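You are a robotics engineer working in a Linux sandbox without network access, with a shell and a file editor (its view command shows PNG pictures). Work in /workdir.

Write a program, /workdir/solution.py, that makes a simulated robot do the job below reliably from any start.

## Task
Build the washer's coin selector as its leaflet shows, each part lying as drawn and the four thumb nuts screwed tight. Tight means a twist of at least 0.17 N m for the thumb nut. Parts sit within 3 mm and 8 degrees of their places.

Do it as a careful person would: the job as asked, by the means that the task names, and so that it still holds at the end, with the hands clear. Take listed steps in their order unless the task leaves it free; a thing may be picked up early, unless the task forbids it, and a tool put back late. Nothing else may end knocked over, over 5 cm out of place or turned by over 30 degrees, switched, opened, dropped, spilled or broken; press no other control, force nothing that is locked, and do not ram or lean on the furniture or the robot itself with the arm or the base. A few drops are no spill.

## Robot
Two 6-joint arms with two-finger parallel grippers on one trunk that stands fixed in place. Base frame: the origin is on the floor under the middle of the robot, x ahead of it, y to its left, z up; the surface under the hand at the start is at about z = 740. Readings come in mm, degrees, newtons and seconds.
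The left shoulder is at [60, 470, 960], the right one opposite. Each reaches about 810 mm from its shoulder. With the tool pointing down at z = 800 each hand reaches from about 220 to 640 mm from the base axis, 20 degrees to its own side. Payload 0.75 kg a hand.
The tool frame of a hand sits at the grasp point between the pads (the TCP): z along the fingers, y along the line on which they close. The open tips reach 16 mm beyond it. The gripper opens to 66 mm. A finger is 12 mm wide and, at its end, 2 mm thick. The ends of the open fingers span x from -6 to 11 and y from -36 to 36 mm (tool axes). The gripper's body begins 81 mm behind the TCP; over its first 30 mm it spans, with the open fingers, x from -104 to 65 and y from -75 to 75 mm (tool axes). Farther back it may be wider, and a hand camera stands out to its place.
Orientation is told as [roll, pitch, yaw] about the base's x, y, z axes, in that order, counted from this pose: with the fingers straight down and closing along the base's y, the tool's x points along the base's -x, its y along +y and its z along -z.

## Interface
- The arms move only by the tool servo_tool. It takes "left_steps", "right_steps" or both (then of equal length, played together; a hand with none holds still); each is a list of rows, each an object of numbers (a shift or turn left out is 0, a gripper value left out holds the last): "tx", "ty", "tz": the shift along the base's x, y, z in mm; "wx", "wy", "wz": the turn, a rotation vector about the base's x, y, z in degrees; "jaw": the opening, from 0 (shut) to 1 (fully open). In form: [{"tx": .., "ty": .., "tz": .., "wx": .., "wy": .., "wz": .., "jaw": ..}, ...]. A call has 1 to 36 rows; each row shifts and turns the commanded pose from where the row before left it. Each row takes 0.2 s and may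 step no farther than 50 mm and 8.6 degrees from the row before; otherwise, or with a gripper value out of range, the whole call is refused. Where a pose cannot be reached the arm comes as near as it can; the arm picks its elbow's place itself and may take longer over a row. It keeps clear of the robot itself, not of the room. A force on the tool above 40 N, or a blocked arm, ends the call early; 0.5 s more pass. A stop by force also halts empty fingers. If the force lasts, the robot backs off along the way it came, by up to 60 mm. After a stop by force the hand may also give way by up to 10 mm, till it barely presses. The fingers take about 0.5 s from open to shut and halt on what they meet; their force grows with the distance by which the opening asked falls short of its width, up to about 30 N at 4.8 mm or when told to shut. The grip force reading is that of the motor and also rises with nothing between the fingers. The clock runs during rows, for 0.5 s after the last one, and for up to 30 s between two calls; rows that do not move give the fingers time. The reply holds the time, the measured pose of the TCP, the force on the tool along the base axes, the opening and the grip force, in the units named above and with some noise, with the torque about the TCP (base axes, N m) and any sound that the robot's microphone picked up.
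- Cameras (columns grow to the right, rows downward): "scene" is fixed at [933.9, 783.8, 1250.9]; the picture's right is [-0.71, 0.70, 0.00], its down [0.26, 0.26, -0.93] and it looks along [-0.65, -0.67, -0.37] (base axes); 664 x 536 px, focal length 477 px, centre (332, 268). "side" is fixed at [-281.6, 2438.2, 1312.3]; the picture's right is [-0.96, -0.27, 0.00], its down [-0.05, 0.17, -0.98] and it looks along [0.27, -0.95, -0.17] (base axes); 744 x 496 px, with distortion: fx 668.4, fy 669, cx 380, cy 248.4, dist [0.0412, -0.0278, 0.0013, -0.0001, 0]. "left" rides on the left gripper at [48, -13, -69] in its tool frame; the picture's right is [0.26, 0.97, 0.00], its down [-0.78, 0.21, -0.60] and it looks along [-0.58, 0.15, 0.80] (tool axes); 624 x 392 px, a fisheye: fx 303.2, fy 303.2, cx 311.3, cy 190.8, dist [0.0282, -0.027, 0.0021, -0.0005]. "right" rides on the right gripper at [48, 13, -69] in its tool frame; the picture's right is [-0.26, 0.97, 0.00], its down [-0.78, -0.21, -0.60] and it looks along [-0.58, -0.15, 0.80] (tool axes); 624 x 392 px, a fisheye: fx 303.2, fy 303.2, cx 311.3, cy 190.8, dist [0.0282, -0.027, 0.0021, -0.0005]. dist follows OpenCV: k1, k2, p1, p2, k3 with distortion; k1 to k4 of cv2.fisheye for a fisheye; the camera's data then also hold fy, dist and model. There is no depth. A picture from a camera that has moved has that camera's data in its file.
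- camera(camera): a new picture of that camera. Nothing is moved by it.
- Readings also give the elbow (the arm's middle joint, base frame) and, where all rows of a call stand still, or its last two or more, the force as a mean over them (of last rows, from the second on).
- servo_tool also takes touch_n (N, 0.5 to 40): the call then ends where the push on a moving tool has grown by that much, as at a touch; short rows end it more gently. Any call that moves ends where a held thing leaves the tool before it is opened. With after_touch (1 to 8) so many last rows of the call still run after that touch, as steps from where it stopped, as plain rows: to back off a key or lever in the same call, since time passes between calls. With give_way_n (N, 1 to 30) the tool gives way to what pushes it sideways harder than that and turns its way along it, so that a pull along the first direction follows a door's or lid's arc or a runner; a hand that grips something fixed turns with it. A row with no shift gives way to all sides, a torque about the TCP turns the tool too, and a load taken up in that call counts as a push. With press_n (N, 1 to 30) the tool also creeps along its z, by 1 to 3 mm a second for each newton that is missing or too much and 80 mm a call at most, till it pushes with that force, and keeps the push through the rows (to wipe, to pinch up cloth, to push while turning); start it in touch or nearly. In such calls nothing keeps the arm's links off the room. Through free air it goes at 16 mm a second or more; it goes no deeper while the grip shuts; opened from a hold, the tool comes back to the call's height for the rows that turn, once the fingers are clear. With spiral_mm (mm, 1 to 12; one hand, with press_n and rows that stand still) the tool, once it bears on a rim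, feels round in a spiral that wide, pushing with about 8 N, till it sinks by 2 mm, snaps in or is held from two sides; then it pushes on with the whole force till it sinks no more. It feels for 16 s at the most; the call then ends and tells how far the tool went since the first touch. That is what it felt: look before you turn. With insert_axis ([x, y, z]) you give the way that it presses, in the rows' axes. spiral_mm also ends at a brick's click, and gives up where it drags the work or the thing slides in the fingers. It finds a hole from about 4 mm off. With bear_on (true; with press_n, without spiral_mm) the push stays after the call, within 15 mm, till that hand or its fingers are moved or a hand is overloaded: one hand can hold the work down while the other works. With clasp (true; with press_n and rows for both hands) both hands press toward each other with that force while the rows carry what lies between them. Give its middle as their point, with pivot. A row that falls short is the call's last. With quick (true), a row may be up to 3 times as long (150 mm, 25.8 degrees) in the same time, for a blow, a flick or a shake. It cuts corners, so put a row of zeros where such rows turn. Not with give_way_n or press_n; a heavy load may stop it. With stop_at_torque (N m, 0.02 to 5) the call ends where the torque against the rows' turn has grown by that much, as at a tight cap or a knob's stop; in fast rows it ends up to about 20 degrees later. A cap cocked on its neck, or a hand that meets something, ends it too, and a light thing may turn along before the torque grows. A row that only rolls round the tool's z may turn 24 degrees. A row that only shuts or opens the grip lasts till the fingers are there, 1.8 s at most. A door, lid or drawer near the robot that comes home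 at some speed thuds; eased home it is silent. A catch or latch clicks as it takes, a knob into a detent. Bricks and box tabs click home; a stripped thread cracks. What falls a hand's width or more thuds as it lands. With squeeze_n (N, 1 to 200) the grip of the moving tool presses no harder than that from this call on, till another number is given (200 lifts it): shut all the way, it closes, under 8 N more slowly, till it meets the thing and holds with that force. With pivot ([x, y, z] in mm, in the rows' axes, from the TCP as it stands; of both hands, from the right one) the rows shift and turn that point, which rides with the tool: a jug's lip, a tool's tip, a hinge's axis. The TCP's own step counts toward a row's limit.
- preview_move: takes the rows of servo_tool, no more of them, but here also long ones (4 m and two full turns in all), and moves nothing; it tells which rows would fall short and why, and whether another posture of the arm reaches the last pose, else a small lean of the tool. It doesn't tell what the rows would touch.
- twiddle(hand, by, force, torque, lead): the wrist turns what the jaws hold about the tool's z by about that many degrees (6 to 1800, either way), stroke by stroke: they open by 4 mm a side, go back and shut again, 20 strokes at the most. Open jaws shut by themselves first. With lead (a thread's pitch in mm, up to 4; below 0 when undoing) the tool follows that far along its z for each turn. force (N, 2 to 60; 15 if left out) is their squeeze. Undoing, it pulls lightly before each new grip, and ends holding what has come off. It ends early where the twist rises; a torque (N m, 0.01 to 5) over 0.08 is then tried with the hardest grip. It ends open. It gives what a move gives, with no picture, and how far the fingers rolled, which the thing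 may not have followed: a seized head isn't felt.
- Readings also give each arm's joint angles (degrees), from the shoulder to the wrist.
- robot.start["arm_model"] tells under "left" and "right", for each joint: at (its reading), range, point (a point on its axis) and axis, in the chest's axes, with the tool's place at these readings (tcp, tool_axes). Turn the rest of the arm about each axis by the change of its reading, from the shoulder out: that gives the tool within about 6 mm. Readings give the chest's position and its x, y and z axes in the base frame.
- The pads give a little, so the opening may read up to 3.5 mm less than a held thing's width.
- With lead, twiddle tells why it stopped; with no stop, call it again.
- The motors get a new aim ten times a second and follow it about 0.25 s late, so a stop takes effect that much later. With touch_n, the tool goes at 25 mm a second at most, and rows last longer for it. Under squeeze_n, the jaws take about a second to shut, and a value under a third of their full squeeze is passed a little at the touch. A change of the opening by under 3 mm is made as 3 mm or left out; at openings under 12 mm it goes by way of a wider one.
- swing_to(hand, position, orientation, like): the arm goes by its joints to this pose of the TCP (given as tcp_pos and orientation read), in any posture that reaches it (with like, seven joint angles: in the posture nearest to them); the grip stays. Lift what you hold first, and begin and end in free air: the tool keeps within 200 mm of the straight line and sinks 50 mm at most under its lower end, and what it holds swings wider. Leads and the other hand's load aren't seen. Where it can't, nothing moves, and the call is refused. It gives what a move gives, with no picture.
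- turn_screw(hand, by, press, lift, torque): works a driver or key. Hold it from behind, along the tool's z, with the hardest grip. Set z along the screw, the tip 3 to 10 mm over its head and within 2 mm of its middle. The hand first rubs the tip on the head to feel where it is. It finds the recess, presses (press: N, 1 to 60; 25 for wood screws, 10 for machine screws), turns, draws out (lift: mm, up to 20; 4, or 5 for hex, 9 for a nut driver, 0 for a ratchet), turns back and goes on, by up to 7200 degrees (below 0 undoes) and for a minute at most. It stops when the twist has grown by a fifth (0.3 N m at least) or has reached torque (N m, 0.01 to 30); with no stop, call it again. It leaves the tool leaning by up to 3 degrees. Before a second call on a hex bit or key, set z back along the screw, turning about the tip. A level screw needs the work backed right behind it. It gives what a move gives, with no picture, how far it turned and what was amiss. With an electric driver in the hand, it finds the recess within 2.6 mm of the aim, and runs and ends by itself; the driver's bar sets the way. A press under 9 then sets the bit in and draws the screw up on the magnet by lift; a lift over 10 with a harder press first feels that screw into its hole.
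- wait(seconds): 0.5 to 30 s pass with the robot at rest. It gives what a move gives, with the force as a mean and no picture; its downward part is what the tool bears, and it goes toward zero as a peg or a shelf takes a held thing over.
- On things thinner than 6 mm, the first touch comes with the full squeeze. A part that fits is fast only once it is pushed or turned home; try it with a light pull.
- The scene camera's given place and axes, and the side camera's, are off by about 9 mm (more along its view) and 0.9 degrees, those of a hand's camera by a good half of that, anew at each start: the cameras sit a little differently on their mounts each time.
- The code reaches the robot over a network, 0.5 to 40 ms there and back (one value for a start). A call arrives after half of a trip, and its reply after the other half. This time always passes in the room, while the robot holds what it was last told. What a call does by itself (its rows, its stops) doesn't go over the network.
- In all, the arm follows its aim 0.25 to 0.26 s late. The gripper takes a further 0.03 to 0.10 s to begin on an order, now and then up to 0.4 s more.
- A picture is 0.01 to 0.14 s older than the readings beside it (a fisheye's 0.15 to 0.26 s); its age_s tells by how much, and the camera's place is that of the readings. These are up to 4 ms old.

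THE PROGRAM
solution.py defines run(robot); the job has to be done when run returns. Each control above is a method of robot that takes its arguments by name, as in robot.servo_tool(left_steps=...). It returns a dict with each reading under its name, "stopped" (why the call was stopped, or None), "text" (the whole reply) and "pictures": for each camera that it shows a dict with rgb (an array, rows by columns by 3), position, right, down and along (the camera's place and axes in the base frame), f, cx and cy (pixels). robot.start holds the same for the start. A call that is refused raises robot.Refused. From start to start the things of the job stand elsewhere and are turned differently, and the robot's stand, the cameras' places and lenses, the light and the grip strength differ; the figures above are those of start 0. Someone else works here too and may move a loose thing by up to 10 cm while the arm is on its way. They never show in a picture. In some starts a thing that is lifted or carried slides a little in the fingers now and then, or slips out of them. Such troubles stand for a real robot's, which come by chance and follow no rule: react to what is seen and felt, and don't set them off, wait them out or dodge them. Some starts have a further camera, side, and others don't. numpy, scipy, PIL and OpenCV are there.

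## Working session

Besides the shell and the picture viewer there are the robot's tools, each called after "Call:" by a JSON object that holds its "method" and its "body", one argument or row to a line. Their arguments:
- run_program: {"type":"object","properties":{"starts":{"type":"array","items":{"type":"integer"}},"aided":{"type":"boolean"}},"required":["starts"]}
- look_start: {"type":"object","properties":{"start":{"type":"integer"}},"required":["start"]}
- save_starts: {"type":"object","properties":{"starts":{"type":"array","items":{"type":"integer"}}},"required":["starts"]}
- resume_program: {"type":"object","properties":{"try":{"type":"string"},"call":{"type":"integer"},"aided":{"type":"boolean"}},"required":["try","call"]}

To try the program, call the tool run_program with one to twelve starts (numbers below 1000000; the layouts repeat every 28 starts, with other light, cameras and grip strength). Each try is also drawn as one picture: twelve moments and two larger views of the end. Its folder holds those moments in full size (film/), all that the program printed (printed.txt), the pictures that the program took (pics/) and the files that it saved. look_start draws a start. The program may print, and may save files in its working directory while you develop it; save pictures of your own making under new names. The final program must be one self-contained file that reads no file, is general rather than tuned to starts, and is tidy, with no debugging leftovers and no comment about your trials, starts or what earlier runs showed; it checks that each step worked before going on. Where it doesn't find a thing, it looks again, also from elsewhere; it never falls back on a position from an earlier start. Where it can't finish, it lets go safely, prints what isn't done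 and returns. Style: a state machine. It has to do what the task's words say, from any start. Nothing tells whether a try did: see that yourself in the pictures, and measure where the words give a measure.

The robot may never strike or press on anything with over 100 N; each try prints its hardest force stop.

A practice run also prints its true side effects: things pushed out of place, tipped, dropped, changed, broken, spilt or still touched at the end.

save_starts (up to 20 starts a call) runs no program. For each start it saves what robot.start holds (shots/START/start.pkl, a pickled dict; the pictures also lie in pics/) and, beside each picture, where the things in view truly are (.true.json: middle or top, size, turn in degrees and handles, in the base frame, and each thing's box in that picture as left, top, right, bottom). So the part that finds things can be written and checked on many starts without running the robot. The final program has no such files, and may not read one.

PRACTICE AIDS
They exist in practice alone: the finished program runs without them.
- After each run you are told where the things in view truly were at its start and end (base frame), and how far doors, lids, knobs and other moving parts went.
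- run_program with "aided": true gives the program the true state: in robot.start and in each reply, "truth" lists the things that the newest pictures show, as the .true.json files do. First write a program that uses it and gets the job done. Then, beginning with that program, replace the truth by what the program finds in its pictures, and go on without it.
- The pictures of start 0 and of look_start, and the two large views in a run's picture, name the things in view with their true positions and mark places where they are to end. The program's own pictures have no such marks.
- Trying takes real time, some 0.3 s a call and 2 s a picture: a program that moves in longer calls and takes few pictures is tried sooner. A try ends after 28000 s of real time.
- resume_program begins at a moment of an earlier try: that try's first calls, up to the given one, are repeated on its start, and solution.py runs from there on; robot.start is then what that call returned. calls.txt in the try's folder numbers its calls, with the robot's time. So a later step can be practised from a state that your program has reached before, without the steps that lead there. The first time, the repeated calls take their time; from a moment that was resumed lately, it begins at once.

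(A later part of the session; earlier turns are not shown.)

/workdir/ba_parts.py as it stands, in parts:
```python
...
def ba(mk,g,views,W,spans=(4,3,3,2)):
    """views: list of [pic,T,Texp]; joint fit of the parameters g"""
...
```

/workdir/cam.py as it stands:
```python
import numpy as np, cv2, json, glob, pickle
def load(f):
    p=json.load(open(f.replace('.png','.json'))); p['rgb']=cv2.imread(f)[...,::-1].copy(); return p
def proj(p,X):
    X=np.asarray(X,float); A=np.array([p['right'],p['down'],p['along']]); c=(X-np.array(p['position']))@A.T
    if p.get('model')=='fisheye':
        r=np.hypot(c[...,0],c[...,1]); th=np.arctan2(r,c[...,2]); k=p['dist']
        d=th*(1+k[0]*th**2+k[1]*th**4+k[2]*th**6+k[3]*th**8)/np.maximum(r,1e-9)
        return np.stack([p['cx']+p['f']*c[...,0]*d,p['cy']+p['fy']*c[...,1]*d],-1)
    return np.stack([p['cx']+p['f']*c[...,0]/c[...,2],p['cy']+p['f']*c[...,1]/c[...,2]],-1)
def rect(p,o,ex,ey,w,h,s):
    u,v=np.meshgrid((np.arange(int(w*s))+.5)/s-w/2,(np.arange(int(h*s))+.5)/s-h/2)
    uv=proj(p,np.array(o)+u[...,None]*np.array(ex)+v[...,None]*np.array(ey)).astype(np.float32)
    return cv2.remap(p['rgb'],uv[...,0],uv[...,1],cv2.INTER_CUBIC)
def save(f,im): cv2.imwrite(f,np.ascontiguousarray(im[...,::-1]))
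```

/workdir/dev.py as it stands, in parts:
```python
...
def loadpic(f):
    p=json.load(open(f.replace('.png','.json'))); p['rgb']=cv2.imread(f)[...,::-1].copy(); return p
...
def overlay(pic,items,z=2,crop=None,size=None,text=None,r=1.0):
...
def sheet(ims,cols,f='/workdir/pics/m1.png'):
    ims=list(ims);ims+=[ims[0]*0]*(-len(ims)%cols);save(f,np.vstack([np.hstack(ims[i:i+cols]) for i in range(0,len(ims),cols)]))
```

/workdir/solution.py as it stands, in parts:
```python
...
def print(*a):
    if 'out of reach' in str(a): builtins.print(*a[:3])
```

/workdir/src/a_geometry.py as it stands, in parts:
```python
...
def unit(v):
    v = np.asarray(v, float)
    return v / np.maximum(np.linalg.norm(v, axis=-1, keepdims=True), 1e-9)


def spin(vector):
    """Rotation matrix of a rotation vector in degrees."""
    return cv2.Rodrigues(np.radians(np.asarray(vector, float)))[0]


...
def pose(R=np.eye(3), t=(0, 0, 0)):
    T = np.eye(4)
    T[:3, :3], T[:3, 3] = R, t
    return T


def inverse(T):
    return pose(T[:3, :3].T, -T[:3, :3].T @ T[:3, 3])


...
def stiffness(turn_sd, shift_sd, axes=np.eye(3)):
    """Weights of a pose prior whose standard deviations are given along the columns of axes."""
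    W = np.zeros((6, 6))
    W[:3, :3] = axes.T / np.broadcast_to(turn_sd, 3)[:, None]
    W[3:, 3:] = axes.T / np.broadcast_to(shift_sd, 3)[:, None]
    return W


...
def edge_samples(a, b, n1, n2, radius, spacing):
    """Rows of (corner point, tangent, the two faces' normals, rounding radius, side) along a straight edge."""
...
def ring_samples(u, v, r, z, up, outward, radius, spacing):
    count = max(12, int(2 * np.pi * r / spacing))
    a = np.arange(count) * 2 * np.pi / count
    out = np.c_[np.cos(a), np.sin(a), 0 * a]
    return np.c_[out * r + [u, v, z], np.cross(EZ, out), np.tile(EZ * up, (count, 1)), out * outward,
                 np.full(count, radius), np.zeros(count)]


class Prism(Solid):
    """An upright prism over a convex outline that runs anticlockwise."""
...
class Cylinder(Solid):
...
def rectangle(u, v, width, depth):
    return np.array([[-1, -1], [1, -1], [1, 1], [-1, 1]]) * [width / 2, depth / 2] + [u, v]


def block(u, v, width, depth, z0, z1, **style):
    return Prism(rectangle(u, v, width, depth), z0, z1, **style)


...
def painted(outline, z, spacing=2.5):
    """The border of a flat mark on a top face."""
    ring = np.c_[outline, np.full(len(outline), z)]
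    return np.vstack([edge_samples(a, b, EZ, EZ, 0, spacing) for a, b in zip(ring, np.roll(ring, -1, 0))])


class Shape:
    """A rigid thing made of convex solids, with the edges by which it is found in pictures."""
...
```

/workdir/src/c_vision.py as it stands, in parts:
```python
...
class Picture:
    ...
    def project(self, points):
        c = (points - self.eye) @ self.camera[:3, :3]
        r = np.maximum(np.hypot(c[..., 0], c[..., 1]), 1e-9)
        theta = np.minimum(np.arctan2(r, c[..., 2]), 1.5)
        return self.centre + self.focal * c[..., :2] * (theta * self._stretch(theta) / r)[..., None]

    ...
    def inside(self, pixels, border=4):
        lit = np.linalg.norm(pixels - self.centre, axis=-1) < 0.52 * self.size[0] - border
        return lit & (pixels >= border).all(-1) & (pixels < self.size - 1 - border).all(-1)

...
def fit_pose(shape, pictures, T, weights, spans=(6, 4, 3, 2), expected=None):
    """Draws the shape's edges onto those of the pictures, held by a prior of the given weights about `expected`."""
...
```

View /workdir/pics/leaflet_col3.png

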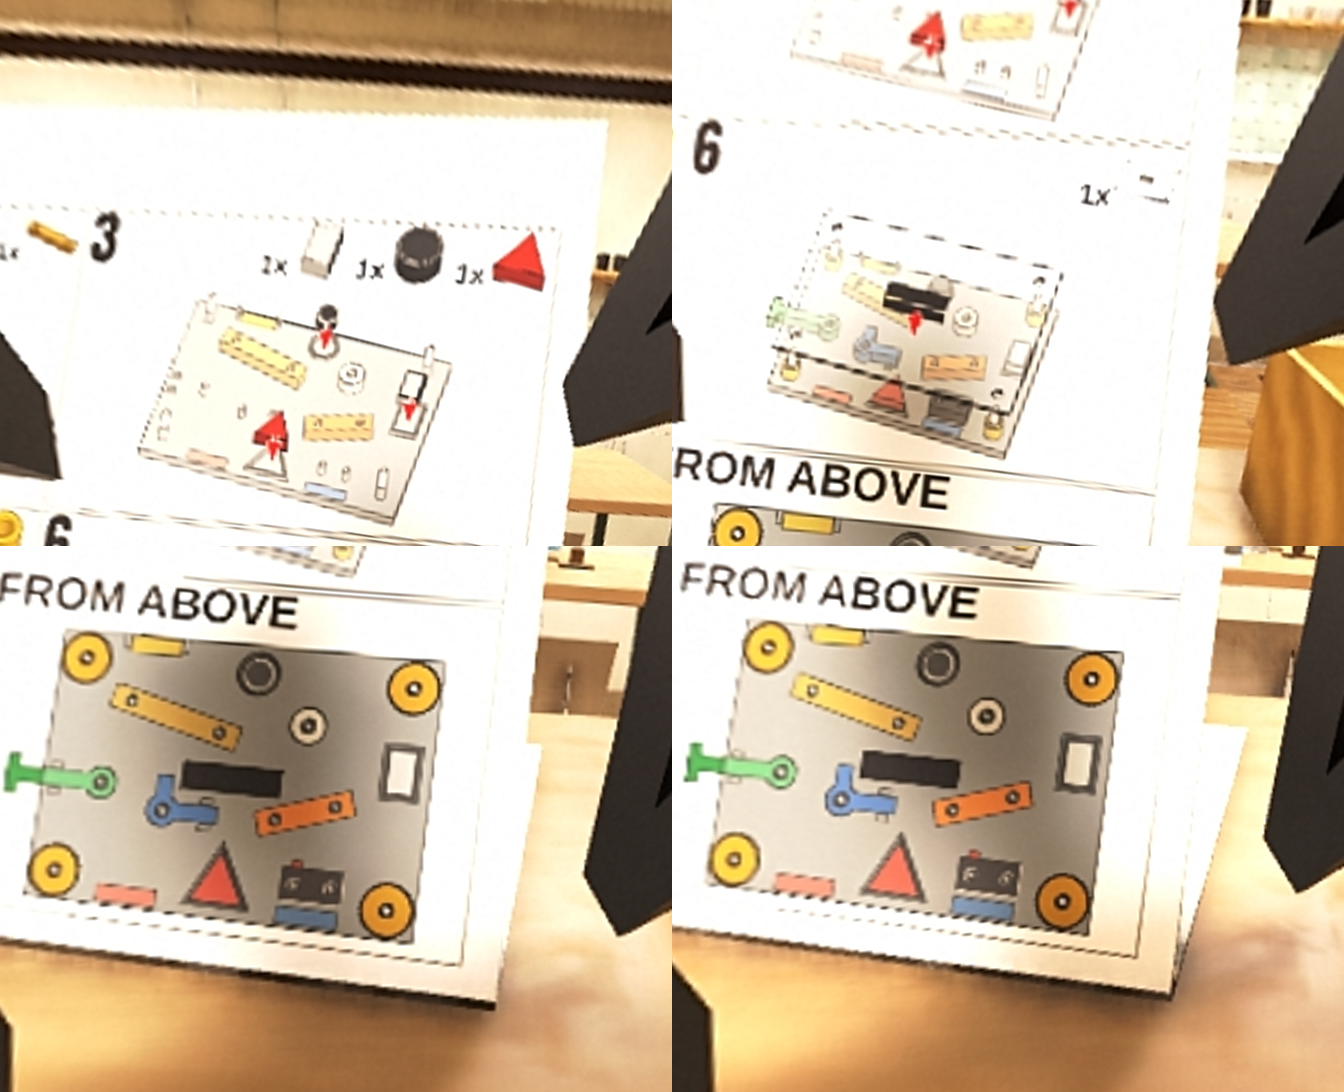

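View /workdir/pics/parts.png

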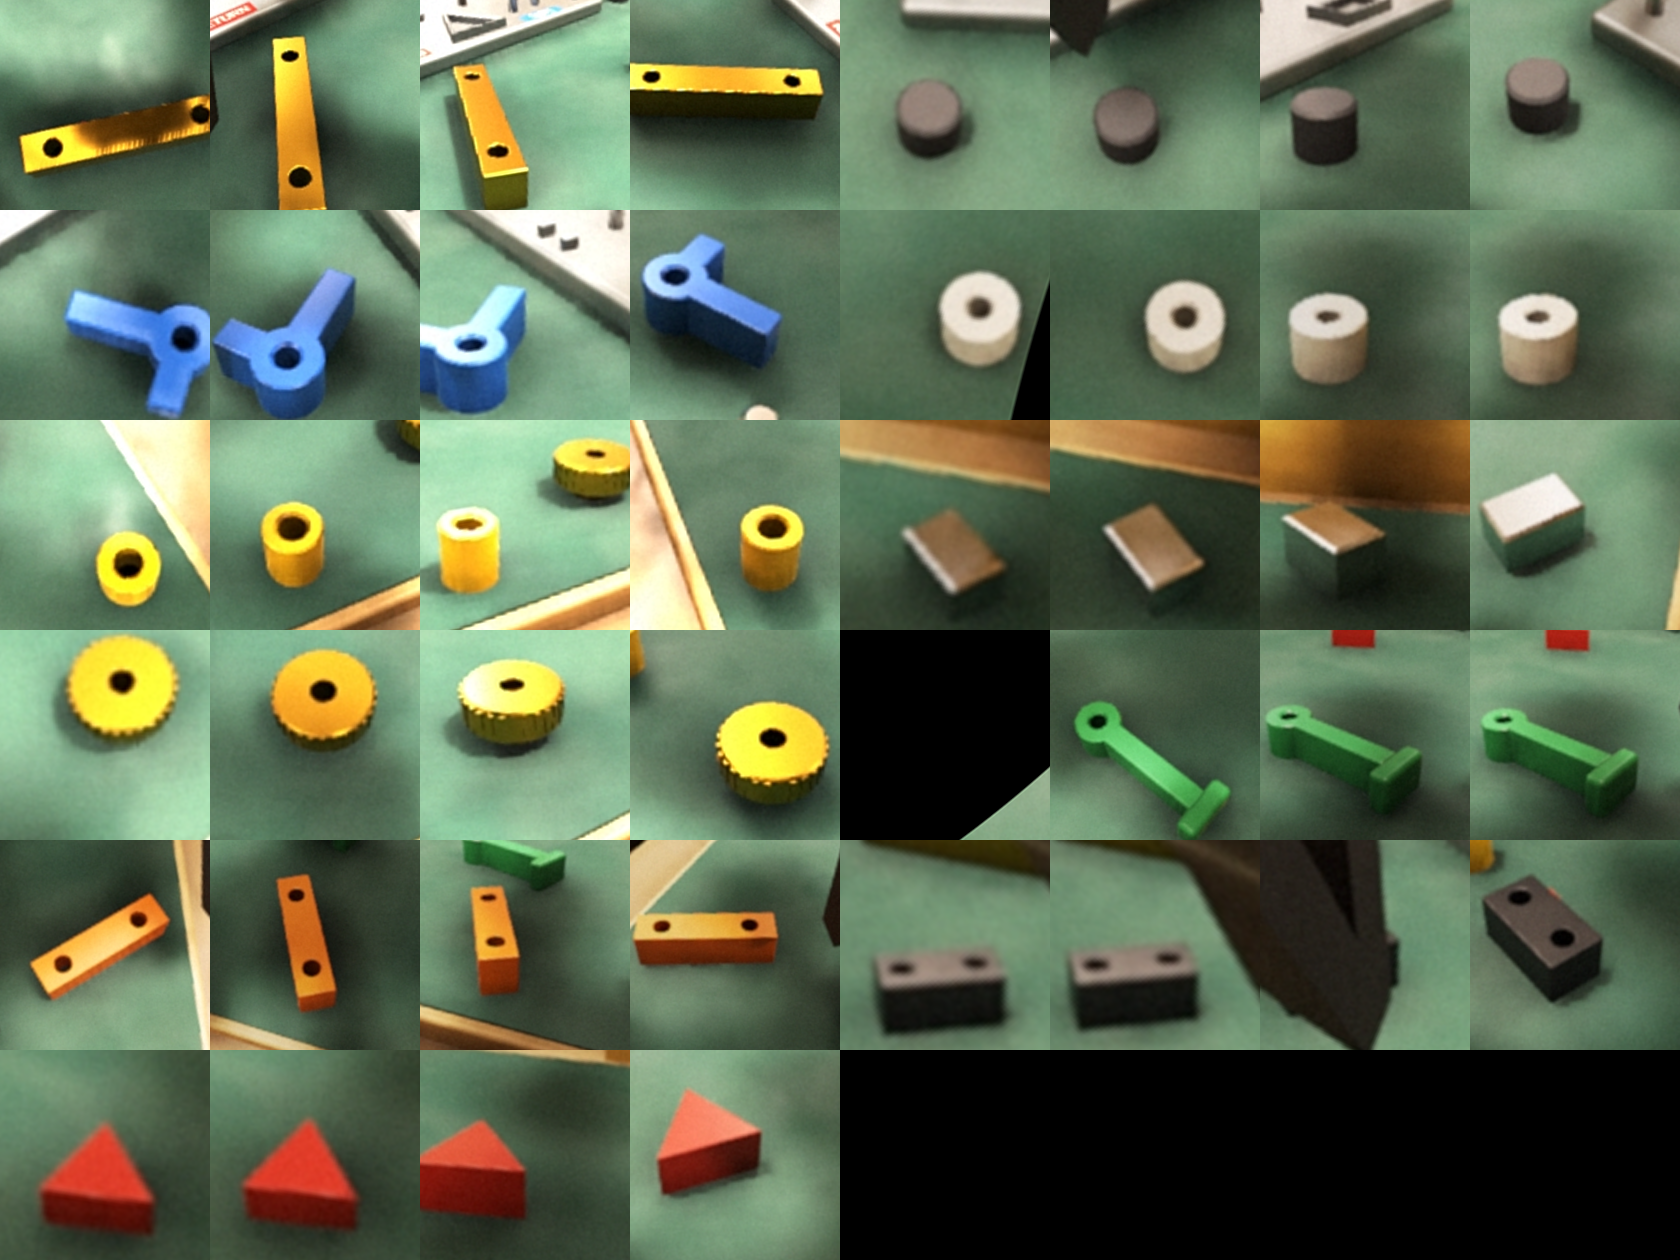

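```bash
cd /workdir; cat ba_plate.py ba2.py an3.py truth_tab.py; ls runs; ls pics; ls shots/25 shots/25/*
```

```text
import numpy as np, cv2, glob, pickle, sys
from scipy.optimize import least_squares
from scipy.sparse import lil_matrix
from kin import *
from cam import load, save
P0=dict(W=97,H=67,T=8, su=84,sv=54,sr=3,sh=32, pr=2.2,ph=10,
 l1u=-57.4,l1v=34.1,l2u=-11,l2v=23.5,rou=33,rov=31.7,s1u=22.6,s1v=-14.3,s2u=52,s2v=-5.2,leu=-67.8,lev=-7.2,cru=-34.7,crv=-16.7,w1u=37.5,w1v=-45.5,w2u=56,w2v=-45.5,
 mu=3.7,mv=54.5,mo=11,mi=8.7,kh=5, au=82,av=14.6,aw=7.7,ah=11.7,wall=2, tu=0,tb=-56.5,tw=14,tt=-31,twall=2,
 i0=-62.4,i1=-35.6,i2=57.4,i3=66,r0=-62.4,r1=-32.5,r2=-64.4,r3=-56,b0=30,b1=61,b2=-64,b3=-56,
 gu=-12.5,gv=-16.7,gd=6.4,gw=2.5,gt=1.2,gh=6, hu=-92,hv=-7.5,hd=6.6)
def seg(a,b,n):
    a=np.array(a,float);b=np.array(b,float);t=(np.arange(n)+.5)/n*0.9+0.05
    return a+t[:,None]*(b-a),np.tile((b-a)/np.linalg.norm(b-a),(n,1))
def loop(pts,z,n): return [seg([*pts[i],z],[*pts[(i+1)%len(pts)],z],n if np.isscalar(n) else n[i]) for i in range(len(pts))]
def circ(u,v,r,z,n):
    a=np.arange(n)*2*np.pi/n;return [(np.c_[u+r*np.cos(a),v+r*np.sin(a),np.full(n,z)],np.c_[-np.sin(a),np.cos(a),0*a])]
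def box(a,b,c,d): return [(a,c),(b,c),(b,d),(a,d)]
def cyl(u,v,r,z0,z1,n,eye):
    d=eye[:2]-[u,v];L=np.hypot(*d);a=np.arctan2(d[1],d[0]);b=np.arccos(min(r/L,1))
    return [seg([u+r*np.cos(a+s*b),v+r*np.sin(a+s*b),z0],[u+r*np.cos(a+s*b),v+r*np.sin(a+s*b),z1],n) for s in(1,-1)]
def inset(pts,w):
    p=np.array(pts,float);d=np.roll(p,-1,0)-p;d/=np.linalg.norm(d,axis=1)[:,None];n=np.c_[-d[:,1],d[:,0]];m=np.roll(n,1,0)
    return p+w*(n+m)/(1+(n*m).sum(1))[:,None]
PINS=['l1','l2','ro','s1','s2','le','cr','w1','w2']
def model(P,eye):
    g=type('G',(),P);E=[];ok=[]
    def add(es,vis=True):
        for e in es:E.append(e);ok.append(np.broadcast_to(vis,len(e[0])))
    B=box(-g.W,g.W,-g.H,g.H);add(loop(B,0,[30,20,30,20]))
    for e,v in zip(loop(B,-g.T,[15,10,15,10]),(eye[1]<-g.H-25,eye[0]>g.W+25,eye[1]>g.H+25,eye[0]<-g.W-25)): add([e],v)
    for k in 'irb': add(loop(box(*[P[k+str(i)] for i in range(4)]),0,[8,3,8,3]))
    for a in(1,-1):
        for b in(1,-1): add(cyl(a*g.su,b*g.sv,g.sr,1,24,8,eye))
    for k in PINS: add(cyl(P[k+'u'],P[k+'v'],g.pr,0,8,4,eye),np.hypot(*(eye[:2]-[P[k+'u'],P[k+'v']]))>0.3*eye[2])
    add(circ(g.mu,g.mv,g.mo,g.kh,20)+circ(g.mu,g.mv,g.mi,g.kh,20))
    A=box(g.au-g.aw,g.au+g.aw,g.av-g.ah,g.av+g.ah);add(loop(A,g.kh,6)+loop(inset(A,-g.wall),g.kh,6))
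    A=[(g.tu-g.tw,g.tb),(g.tu+g.tw,g.tb),(g.tu,g.tt)];add(loop(A,g.kh,8)+loop(inset(A,-g.twall),g.kh,8))
    for u,v,d in((g.gu,g.gv,g.gd),(g.hu,g.hv,g.hd)):
        for s in(1,-1): add(loop(box(u-g.gw,u+g.gw,v+s*d-g.gt,v+s*d+g.gt),g.gh,[2,1,2,1]))
    return np.vstack([e[0] for e in E]),np.vstack([e[1] for e in E]),np.concatenate(ok)
def fish(c,I):
    f,cx,cy,k1,k2=I;r=np.hypot(c[...,0],c[...,1]);th=np.arctan2(r,c[...,2]);t=th*th
    d=f*th*(1+t*(k1+t*(k2+t*(0.0021-0.0005*t))))/np.maximum(r,1e-9)
    return np.stack([cx+c[...,0]*d,cy+c[...,1]*d],-1)
I0=np.array([303.2,311.3,190.8,0.0282,-0.027])
def tocam(X,x): return (X-x[3:])@rv(x[:3])
def match(V,P,I,L):
    x=V['x'];X,T,ok=model(P,x[3:]);uv=fish(tocam(X,x),I);t=fish(tocam(X+.1*T,x),I)-uv;t/=np.linalg.norm(t,axis=1)[:,None];n=np.c_[-t[:,1],t[:,0]]
    ok=ok&(uv[:,0]>8)&(uv[:,0]<616)&(uv[:,1]>5)&(uv[:,1]<387)
    ui=np.clip(uv.round().astype(int),0,[623,391]);ok&=~V['mask'][ui[:,1],ui[:,0]]
    s=np.arange(-L-1,L+1.01,.5);G=(uv[:,None]+s[None,:,None]*n[:,None]).astype(np.float32)
    pr=sum(cv2.remap(V['im'],G[...,0]+np.float32(k)*t[:,:1].astype(np.float32),G[...,1]+np.float32(k)*t[:,1:].astype(np.float32),cv2.INTER_LINEAR) for k in(-1,0,1))/3
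    g=np.linalg.norm(pr[:,2:]-pr[:,:-2],axis=2);s=s[1:-1]
    pk=(g[:,1:-1]>=g[:,:-2])&(g[:,1:-1]>g[:,2:]);sc=np.where(pk,np.minimum(g[:,1:-1],30)*np.exp(-.5*(s[1:-1]/(L*.5))**2),0);j=sc.argmax(1)+1;i=np.arange(len(j))
    a,b,c=g[i,j-1],g[i,j],g[i,j+1];d=s[j]+.25*(a-c)/np.minimum(a-2*b+c,-1e-6)
    ok&=(b>6)&(sc.max(1)>0)
    V['ok']=ok;V['n']=n[ok];V['t']=(uv+d[:,None]*n)[ok];V['eye']=x[3:].copy()
def res(V,x,P,I,X=None):
    if X is None: X=model(P,V['eye'])[0][V['ok']]
    return ((fish(tocam(X,x),I)-V['t'])*V['n']).sum(1)
def fitpose(V,P,I,Ls):
    for L in Ls:
        match(V,P,I,L);X=model(P,V['eye'])[0][V['ok']]
        V['x']=least_squares(lambda x:res(V,x,P,I,X),V['x'],loss='cauchy',f_scale=max(L/5,.5),x_scale=[.01]*3+[1]*3,max_nfev=15).x
    r=res(V,V['x'],P,I);return (np.abs(r)<.8).sum()
def draw(V,P,I,z=2):
    im=cv2.resize(V['rgb'],None,fx=z,fy=z,interpolation=cv2.INTER_CUBIC);X,T,ok=model(P,V['x'][3:])
    for u in fish(tocam(X[ok],V['x']),I): cv2.circle(im,tuple(int(a) for a in (u+.5)*z*16-8),14,(255,0,255),-1,cv2.LINE_AA,4)
    return im[::-1,::-1]
if __name__=='__main__':
    Vs=[];Rp=np.array([[0,1,0],[-1,0,0],[0,0,1.]]);rng=np.random.default_rng(0)
    for pat,c in(('runs/008_start4/pics/*_left.png',[487,106,759]),('runs/008_start6/pics/*_left.png',[540,0,759]),('runs/008_start6/pics/*_right.png',[540,0,759])):
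        for f in sorted(glob.glob(pat))[1:-1]:
            p=load(f);R=Rot.from_matrix(Rp.T@np.array([p['right'],p['down'],p['along']]).T);x=np.r_[R.as_rotvec(),Rp.T@(np.array(p['position'])-c)]
            im=cv2.GaussianBlur(p['rgb'].astype(np.float32),(0,0),.6);m=(cv2.GaussianBlur(p['rgb'],(0,0),1.5).max(2)<75).astype(np.uint8)
            m=cv2.dilate(cv2.morphologyEx(m,cv2.MORPH_OPEN,np.ones((9,9))),np.ones((11,11)))>0
            V=dict(f=f,rgb=p['rgb'],im=im,mask=m,x0=x.copy(),grp=pat);best=(0,x)
            for k in range(10):
                V['x']=x+(np.r_[0,0,0,rng.normal(size=3)*[6,6,3]] if k else 0)
                s=fitpose(V,P0,I0,(24,16,10,6,4,3))
                if s>best[0]:best=(s,V['x'])
            V['x']=best[1];print(f,best[0],V['ok'].sum(),V['x'][3:]-x[3:],Rot.from_matrix(rv(V['x'][:3])@R.as_matrix().T).as_rotvec(degrees=True));Vs.append(V)
    pickle.dump(Vs,open('Vs.pkl','wb'))
    save('pics/m1.png',np.vstack([np.hstack([draw(Vs[i],P0,I0,1.25) for i in r]) for r in((0,3),(14,25))]))
from ba_plate import *
def fmask(rgb):
    b=cv2.GaussianBlur(rgb,(0,0),1.5).astype(int);m=((b.max(2)<85)&(b[...,1]-b[...,0]<6)).astype(np.uint8)
    return cv2.dilate(cv2.morphologyEx(m,cv2.MORPH_OPEN,np.ones((11,11))),np.ones((11,11)))>0
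def ba(Vs,P,Is,L,freeI,fixed=('W',)):
    keys=[k for k in P if k not in fixed];gs=list(Is)
    for V in Vs: match(V,P,Is[V['grp']],L)
    def un(z):
        Q=dict(P);Q.update(zip(keys,z));o=len(keys);J={g:Is[g]+np.r_[z[o+3*i:o+3*i+3],0,0] for i,g in enumerate(gs)};return Q,J
    z=np.r_[[P[k] for k in keys],np.zeros(3*len(gs))];nz=len(z)
    for it in range(2):
        Q,J=un(z);H=np.zeros((nz,nz));b=np.zeros(nz);keep=[]
        for V in Vs:
            X=model(Q,V['eye'])[0][V['ok']];I=J[V['grp']];r=res(V,V['x'],Q,I,X);w=1/(1+(r/max(L/6,.5))**2)
            A=np.zeros((len(r),nz))
            for i in range(nz):
                if i>=len(keys) and not freeI: continue
                z2=z.copy();z2[i]+=.01;Q2,J2=un(z2);A[:,i]=(res(V,V['x'],Q2,J2[V['grp']],X if i>=len(keys) else None)-r)/.01
            B=np.array([(res(V,V['x']+1e-4*e,Q,I,X)-r)/1e-4 for e in np.eye(6)]).T
            C=np.linalg.inv(B.T@(B*w[:,None]));D=A.T@(B*w[:,None])
            H+=A.T@(A*w[:,None])-D@C@D.T;gb=B.T@(w*r);b+=A.T@(w*r)-D@C@gb;keep.append((C,D,gb))
        dz=-np.linalg.solve(H+np.eye(nz)*.3,b);z+=dz
        for V,(C,D,gb) in zip(Vs,keep): V['x']=V['x']-C@(gb+D.T@dz)
    Q,J=un(z);r=np.concatenate([res(V,V['x'],Q,J[V['grp']]) for V in Vs]);print('L',L,len(r),'med',np.median(np.abs(r)),'inl',(np.abs(r)<.8).mean(),flush=True)
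    return Q,J
if __name__=='__main__':
    Vs=pickle.load(open('Vs.pkl','rb'));Is={V['grp']:I0.copy() for V in Vs};P=dict(P0);rng=np.random.default_rng(0)
    for V in Vs: V['mask']=fmask(V['rgb'])
    for V in Vs[:11]: fitpose(V,P,I0,(10,6,4))
    for L in (8,6): P,Is=ba([Vs[i] for i in (0,2,3,4,5,6,8,9,10)],P,Is,L,False)
    for V in Vs[11:]:
        best=(0,0)
        for k in range(8):
            V['x']=V['x0']+np.r_[0,0,0,[-6,10,-4]+rng.normal(size=3)*[6,6,3]]
            s=fitpose(V,P,I0,(24,16,10,6,4,3))
            if s>best[0]:best=(s,V['x'])
        V['x']=best[1];V['s']=best[0]/V['ok'].sum()
    Vs=[V for i,V in enumerate(Vs) if i not in(1,7,12,18,23,29)]
    for L,fr in ((6,0),(4,1),(3,1)): P,Is=ba(Vs,P,Is,L,fr)
    print({k:round(float(v),2) for k,v in P.items()});print(Is)
    pickle.dump((Vs,P,Is),open('Vs2.pkl','wb'))
    save('pics/m1.png',np.vstack([np.hstack([draw(Vs[i],P,Is[Vs[i]['grp']],1.25) for i in r]) for r in((0,2),(11,20))]))
from ba_plate import *
import json
Vs,P,Is=pickle.load(open('Vs2.pkl','rb'))
def T4(R,t): T=np.eye(4);T[:3,:3]=R;T[:3,3]=t;return T
def camT(p): return T4(Rot.from_matrix(np.array([p['right'],p['down'],p['along']]).T).as_matrix(),p['position'])
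def ex(x): return T4(rv(np.radians(x[:3])),x[3:])
for g in Is:
    h='left' if 'left' in g else 'right'; n=4 if 'start4' in g else 6
    st=pickle.load(open(f'shots/{n}/start.pkl','rb'));K=Kin(st,h)
    M=np.linalg.inv(T4(rpy2R(st[h+'_orientation']),st[h+'_tcp_pos']))@camT(st['pictures'][h]); 
    D=[]
    for V in Vs:
        if V['grp']!=g: continue
        fitpose(V,P,I0,(4,3,3));r=res(V,V['x'],P,I0)
        if (np.abs(r)<.8).mean()<.65: print('skip',V['f']);continue
        T=camT(json.load(open(V['f'].replace('png','json'))))@np.linalg.inv(M);q=K.ik(T[:3,3],T[:3,:3],np.radians([45,50,50,0,60,45 if h=='left' else 45]))
        D.append((q,T4(rv(V['x'][:3]),V['x'][3:]*.985)))
    for mode in range(3):
        def f(z,full=False):
            Pl=T4(rv([0,0,np.radians(z[0]-90)]),z[1:4]+[490+50*(n==6),100*(n==4),759]);out=[]
            for q,C in D:
                p,R,J=K.fk(q); tq=J[2]/500
                p,R,_=K.fk(q+np.radians(z[10:16])*(mode>0)+np.radians(z[16:22])*tq*(mode>1))
                E=np.linalg.inv(Pl@C@np.linalg.inv(M))@T4(R,p)@ex(z[4:10]);out.append(np.r_[Rot.from_matrix(E[:3,:3]).as_rotvec(degrees=True),E[:3,3]])
            if full: return np.array(out)
            return np.r_[(np.array(out)/[.15,.15,.15,.3,.3,.3]).ravel(),z[:4]/[1,30,30,3],z[4:10]/[3,3,3,6,6,6],z[10:]/2]
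        z=least_squares(f,np.zeros(22)).x;r=f(z,True)
        print(h,n,mode,len(D),'rms',np.sqrt((r**2).mean(0)),'plate',z[:4],'mount',z[4:10],'\n     off',z[10:16],'sag',z[16:])
print(M)
import json,glob,pickle,sys,numpy as np
for s in range(28):
    try: st=pickle.load(open(f'shots/{s}/start.pkl','rb'))
    except: continue
    T={}
    for f in glob.glob(f'shots/{s}/pics/*.true.json'):
        for t in json.load(open(f))['things']:
            T[(t['name'],tuple(t['centre']))]=t
    print('==',s,'chest',st['chest position'],st['chest axes'][0],'scene',st['pictures']['scene']['position'],list(st['pictures']), st['pictures']['left']['rgb'].shape, st['pictures']['left']['f'],st['pictures']['left'].get('model'), st['left_tcp_pos'],st['right_tcp_pos'])
    print('  ','; '.join(f"{k[0].split()[-1] if 'ramp' not in k[0] else k[0].split()[0]} {int(k[1][0])},{int(k[1][1])},{int(k[1][2])} y{int(t['yaw'])}"+(f" T{t['tilt']}" if t['tilt'] else '') for k,t in sorted(T.items())))
002_start1
004_start0
005_start4
006_start4
007_start4
008_start22
008_start4
008_start6
009_start4
010_start25
leaflet_col3.png
m1.png
parts.png
shots/25/start.pkl

shots/25:
pics
start.pkl

shots/25/pics:
000_left.json
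000_left.png
000_left.true.json
000_right.json
000_right.png
000_right.true.json
000_scene.json
000_scene.png
000_scene.true.json
000_side.json
000_side.png
000_side.true.json
```

```bash
cd /workdir; cat > ba_plate2.py <<'EOF'
from dev import *
from ba_parts import ba
def inset(pts,w):
    p=np.array(pts,float);d=unit(np.roll(p,-1,0)-p);n=np.c_[-d[:,1],d[:,0]];m=np.roll(n,1,0)
    return p+w*(n+m)/(1+(n*m).sum(1))[:,None]
def rim(outline,z):
    ring=np.c_[outline,np.full(len(outline),z)];fol=np.roll(ring,-1,0);out=unit(np.cross(fol-ring,EZ))
    return np.vstack([edge_samples(a,b,EZ,-n,0.1,2.5) for a,b,n in zip(ring,fol,out)])
def mk(g):
    g=type('G',(),g)
    S=[block(0,0,g.W,g.H,-g.T,0,radius=g.r,spacing=5.3)]
    for a in(1,-1):
        for b in(1,-1): S.append(Cylinder(a*83,b*g.sv,g.sr,0,g.sh,radius=1.,spacing=2.7))
    def two(u,v,a,d): return [(u+s*d*np.cos(a/24),v+s*d*np.sin(a/24)) for s in(1,-1)]
    pins=two(g.lu,g.lv,g.la,g.ld)+two(g.su,g.sv2,g.sa,g.sd)+[(g.ou,g.ov),(g.eu,g.ev),(g.cu,g.cv)]+two(g.wu,g.wv,0,g.wd)
    S+=[Cylinder(u,v,g.pr,0,g.ph,radius=1.,spacing=2.3) for u,v in pins]
    S.append(Cylinder(g.mu,g.mv,g.mo,0,g.kh,radius=.1,spacing=2.7));M=[ring_samples(g.mu,g.mv,g.mi,g.kh,1,-1,.1,2.7)]
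    A=rectangle(g.au,g.av,g.aw,g.ah);S.append(Prism(inset(A,-g.wall),0,g.kh,radius=.1,spacing=2.3));M.append(rim(A,g.kh))
    A=[(g.tu-g.tw,g.tb),(g.tu+g.tw,g.tb),(g.tu,g.tt)];S.append(Prism(inset(A,-g.twall),0,g.kh,radius=.1,spacing=2.3));M.append(rim(A,g.kh))
    for u,v,d in((g.gu,g.cv,g.gd),(g.hu,g.ev,g.hd)):
        for s in(1,-1): S.append(block(u,v+s*d,g.gw,g.gt,0,g.gh,radius=.1,spacing=2.3))
    for s in(1,-1): S.append(block(g.iu+s*g.ipd,g.ipv,g.ipw,g.ipl,0,g.iph,radius=.1,spacing=2.3))
    M+=[painted(rectangle(g.iu,g.iv,g.iw,g.ih),0,2.7),painted(rectangle(-g.bu,g.bv,g.bw,g.bh),0,2.7),painted(rectangle(g.bu,g.bv,g.bw,g.bh),0,2.7)]
    return Shape(S,M)
G=dict(W=194,H=134,T=8,r=1.5,sv=53,sr=3,sh=35,lu=-33,lv=28,la=-14/57.3*24,ld=24,su=38,sv2=-12,sa=18/57.3*24,sd=15,ou=34,ov=30,eu=-66,ev=-8,cu=-33,cv=-18,wu=46,wv=-46,wd=9,pr=2.5,ph=12,
 mu=6,mv=53,mo=10.6,mi=8.7,kh=4,au=82,av=12,aw=15.4,ah=23.4,wall=2,tu=0,tw=14,tb=-57,tt=-31.5,twall=2,gu=-11.5,gd=6.3,hu=-90.6,hd=6.3,gw=5,gt=2,gh=4,
 iu=-47.6,iv=62.6,iw=27,ih=8,ipd=14.5,ipv=62,ipw=2,ipl=6,iph=8,bu=45,bv=-60.7,bw=30,bh=8)
class Masked(Picture):
    def shows(s,points,pixels=None):
        px=s.project(points) if pixels is None else pixels;ok=s.inside(px);ui=np.clip(px.round().astype(int),0,[623,391]);return ok&~s.mask[ui[:,1],ui[:,0]]
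if __name__=='__main__':
    Vs,P,Is=pickle.load(open('Vs2.pkl','rb'));views=[]
    for V in Vs:
        pic=Masked(loadpic(V['f']),pose(spin(np.degrees(V['x'][:3])),V['x'][3:]*.985));pic.mask=V['mask'];views.append([pic,np.eye(4),np.eye(4)])
    g={k:v+.013 for k,v in G.items()};t=time.time()
    S=mk(g);print(len(S.edges));print([round(fit_pose(S,[v[0]],v[1],stiffness(3,8)).score,2) for v in views],time.time()-t,flush=True)
    views=[v for v in views if fit_pose(S,[v[0]],v[1],stiffness(3,8)).score>.35]
    g=ba(mk,g,views,stiffness(3,10),spans=(4,3,2));S=mk(g)
    print({k:round(float(v),2) for k,v in g.items()},[round(v[3],2) for v in views],time.time()-t)
    pickle.dump((g,[(v[0].camera,v[1]) for v in views]),open('Vs3.pkl','wb'))
    sheet([overlay(v[0],[(S,v[1])],z=1.4,r=.7) for v in sorted(views,key=lambda v:-v[3])[:4]],2)
EOF
timeout 570 python3 ba_plate2.py
```

```text
1240
[0.59, 0.54, 0.49, 0.49, 0.57, 0.55, 0.51, 0.56, 0.53, 0.62, 0.56, 0.48, 0.48, 0.61, 0.32, 0.43, 0.59, 0.59, 0.59, 0.56, 0.52, 0.55, 0.48, 0.56, 0.55, 0.6, 0.61] 0.45143914222717285
{'W': 193.75, 'H': 134.09, 'T': 10.37, 'r': 3.77, 'sv': 53.07, 'sr': 2.95, 'sh': 34.2, 'lu': -32.92, 'lv': 27.97, 'la': -5.83, 'ld': 24.0, 'su': 38.15, 'sv2': -11.97, 'sa': 7.49, 'sd': 15.0, 'ou': 34.22, 'ov': 29.98, 'eu': -65.93, 'ev': -8.02, 'cu': -32.97, 'cv': -17.99, 'wu': 46.09, 'wv': -46.01, 'wd': 9.03, 'pr': 2.52, 'ph': 10.4, 'mu': 6.12, 'mv': 53.21, 'mo': 10.5, 'mi': 8.86, 'kh': 3.01, 'au': 81.82, 'av': 11.76, 'aw': 16.21, 'ah': 24.28, 'wall': 0.71, 'tu': 0.14, 'tw': 14.01, 'tb': -57.47, 'tt': -31.85, 'twall': 1.82, 'gu': -11.09, 'gd': 6.29, 'hu': -90.28, 'hd': 6.33, 'gw': 5.91, 'gt': 1.8, 'gh': 3.53, 'iu': -47.41, 'iv': 62.1, 'iw': 26.58, 'ih': 8.29, 'ipd': 14.98, 'ipv': 63.43, 'ipw': 2.76, 'ipl': 6.9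, 'iph': 7.55, 'bu': 45.04, 'bv': -60.91, 'bw': 29.84, 'bh': 7.82} [0.63, 0.59, 0.57, 0.57, 0.63, 0.61, 0.53, 0.62, 0.58, 0.69, 0.61, 0.54, 0.52, 0.7, 0.43, 0.64, 0.65, 0.66, 0.62, 0.61, 0.62, 0.58, 0.64, 0.59, 0.65, 0.68] 98.64112257957458
```

View /workdir/pics/m1.png

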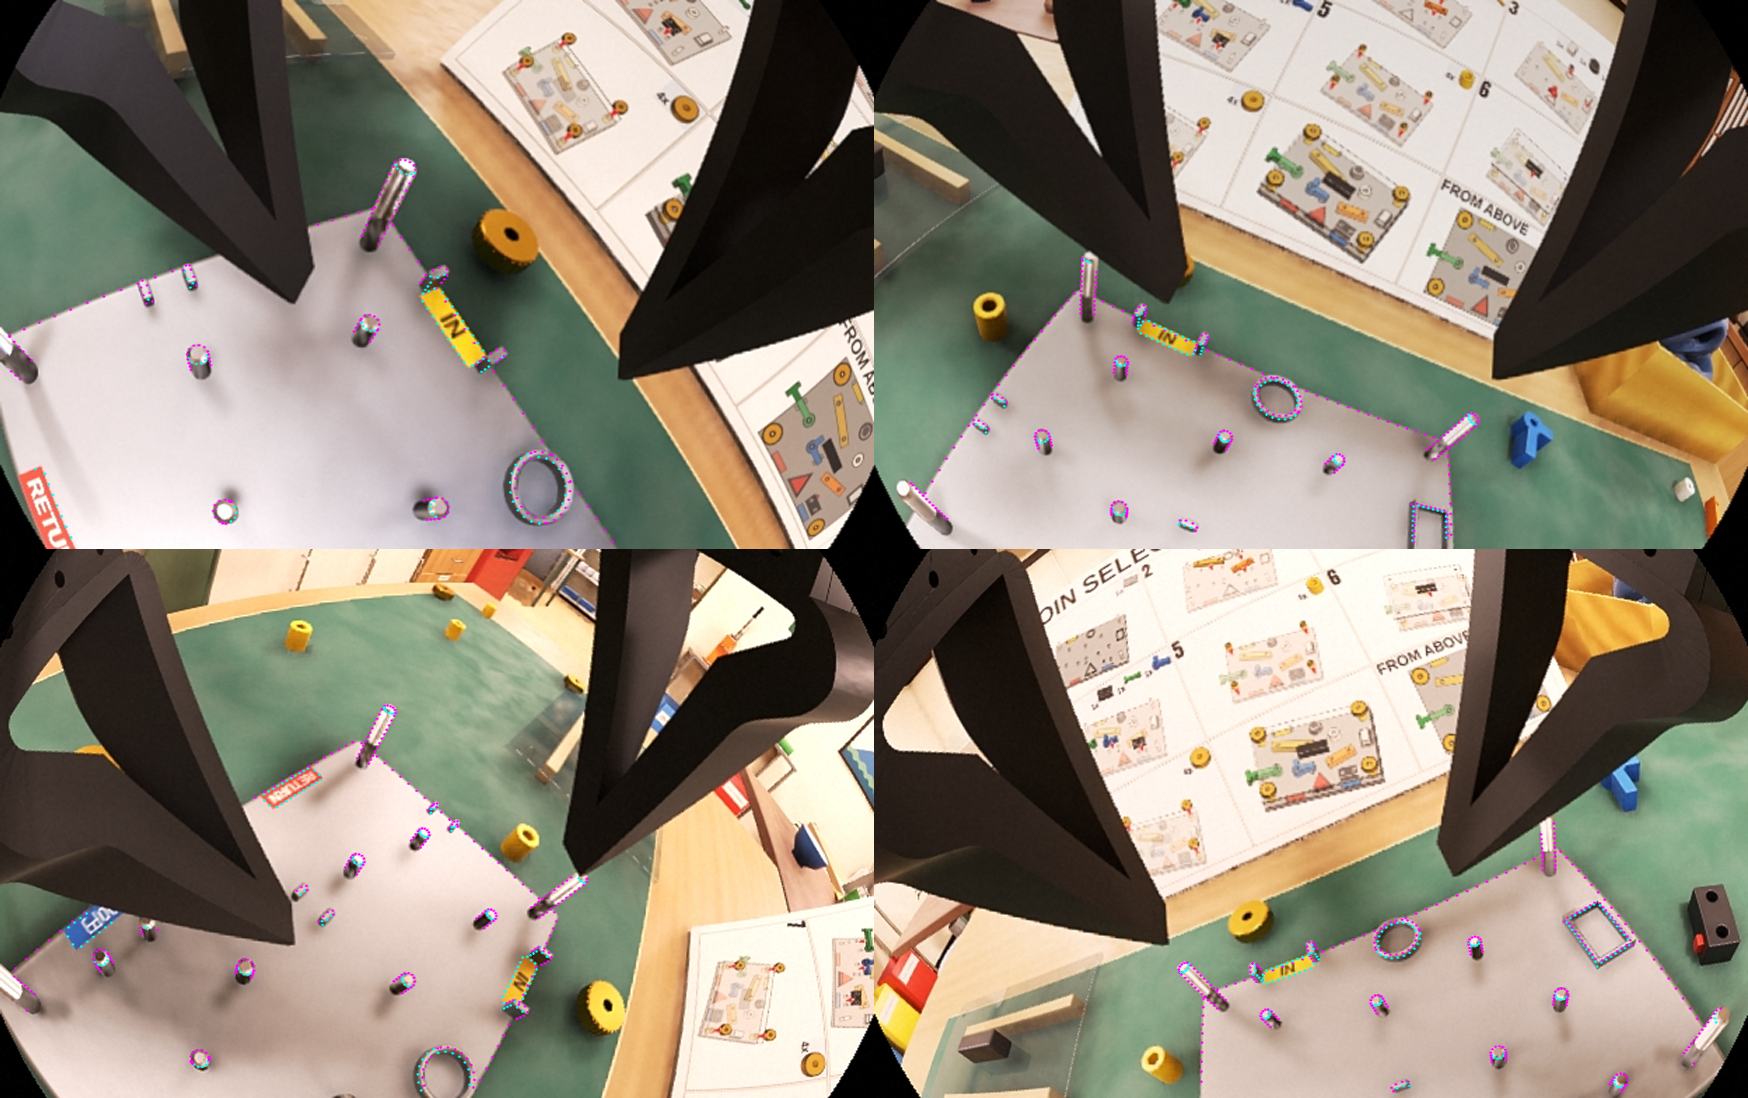

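```bash
cd /workdir; cat > t1.py <<'EOF'
from ba_plate2 import *
g,cams=pickle.load(open('Vs3.pkl','rb'))
Vs,P,Is=pickle.load(open('Vs2.pkl','rb'))
g.update(au=82,av=12,aw=15.4,ah=23.4,wall=2,kh=3)
S=mk(g);ims=[]
views=[]
for C,T in cams:
    V=min(Vs,key=lambda V:np.linalg.norm(V['x'][3:]*.985-C[:3,3]))
    pic=Masked(loadpic(V['f']),inverse(T)@C);pic.mask=V['mask'];views.append(pic)
for c,h in (((82,12,2),20),((0,-47,2),22),((6,53,2),16),((34,30,6),10),((83,53,18),22)):
    c=np.array(c,float)
    vs=sorted([p for p in views if p.shows(c+np.array([[0,0,0],[8,0,0],[-8,0,0],[0,8,0],[0,-8,0]])).all()],key=lambda p:np.linalg.norm(p.eye-c))[:3]
    for p in vs:
        cr=(p.project(c),h*303/np.linalg.norm(p.eye-c))
        ims+=[overlay(p,[],crop=cr,size=280),overlay(p,[(S,np.eye(4))],crop=cr,size=280,r=1.3)]
sheet(ims,6)
EOF
python3 t1.py
```

```text
(no output)
```

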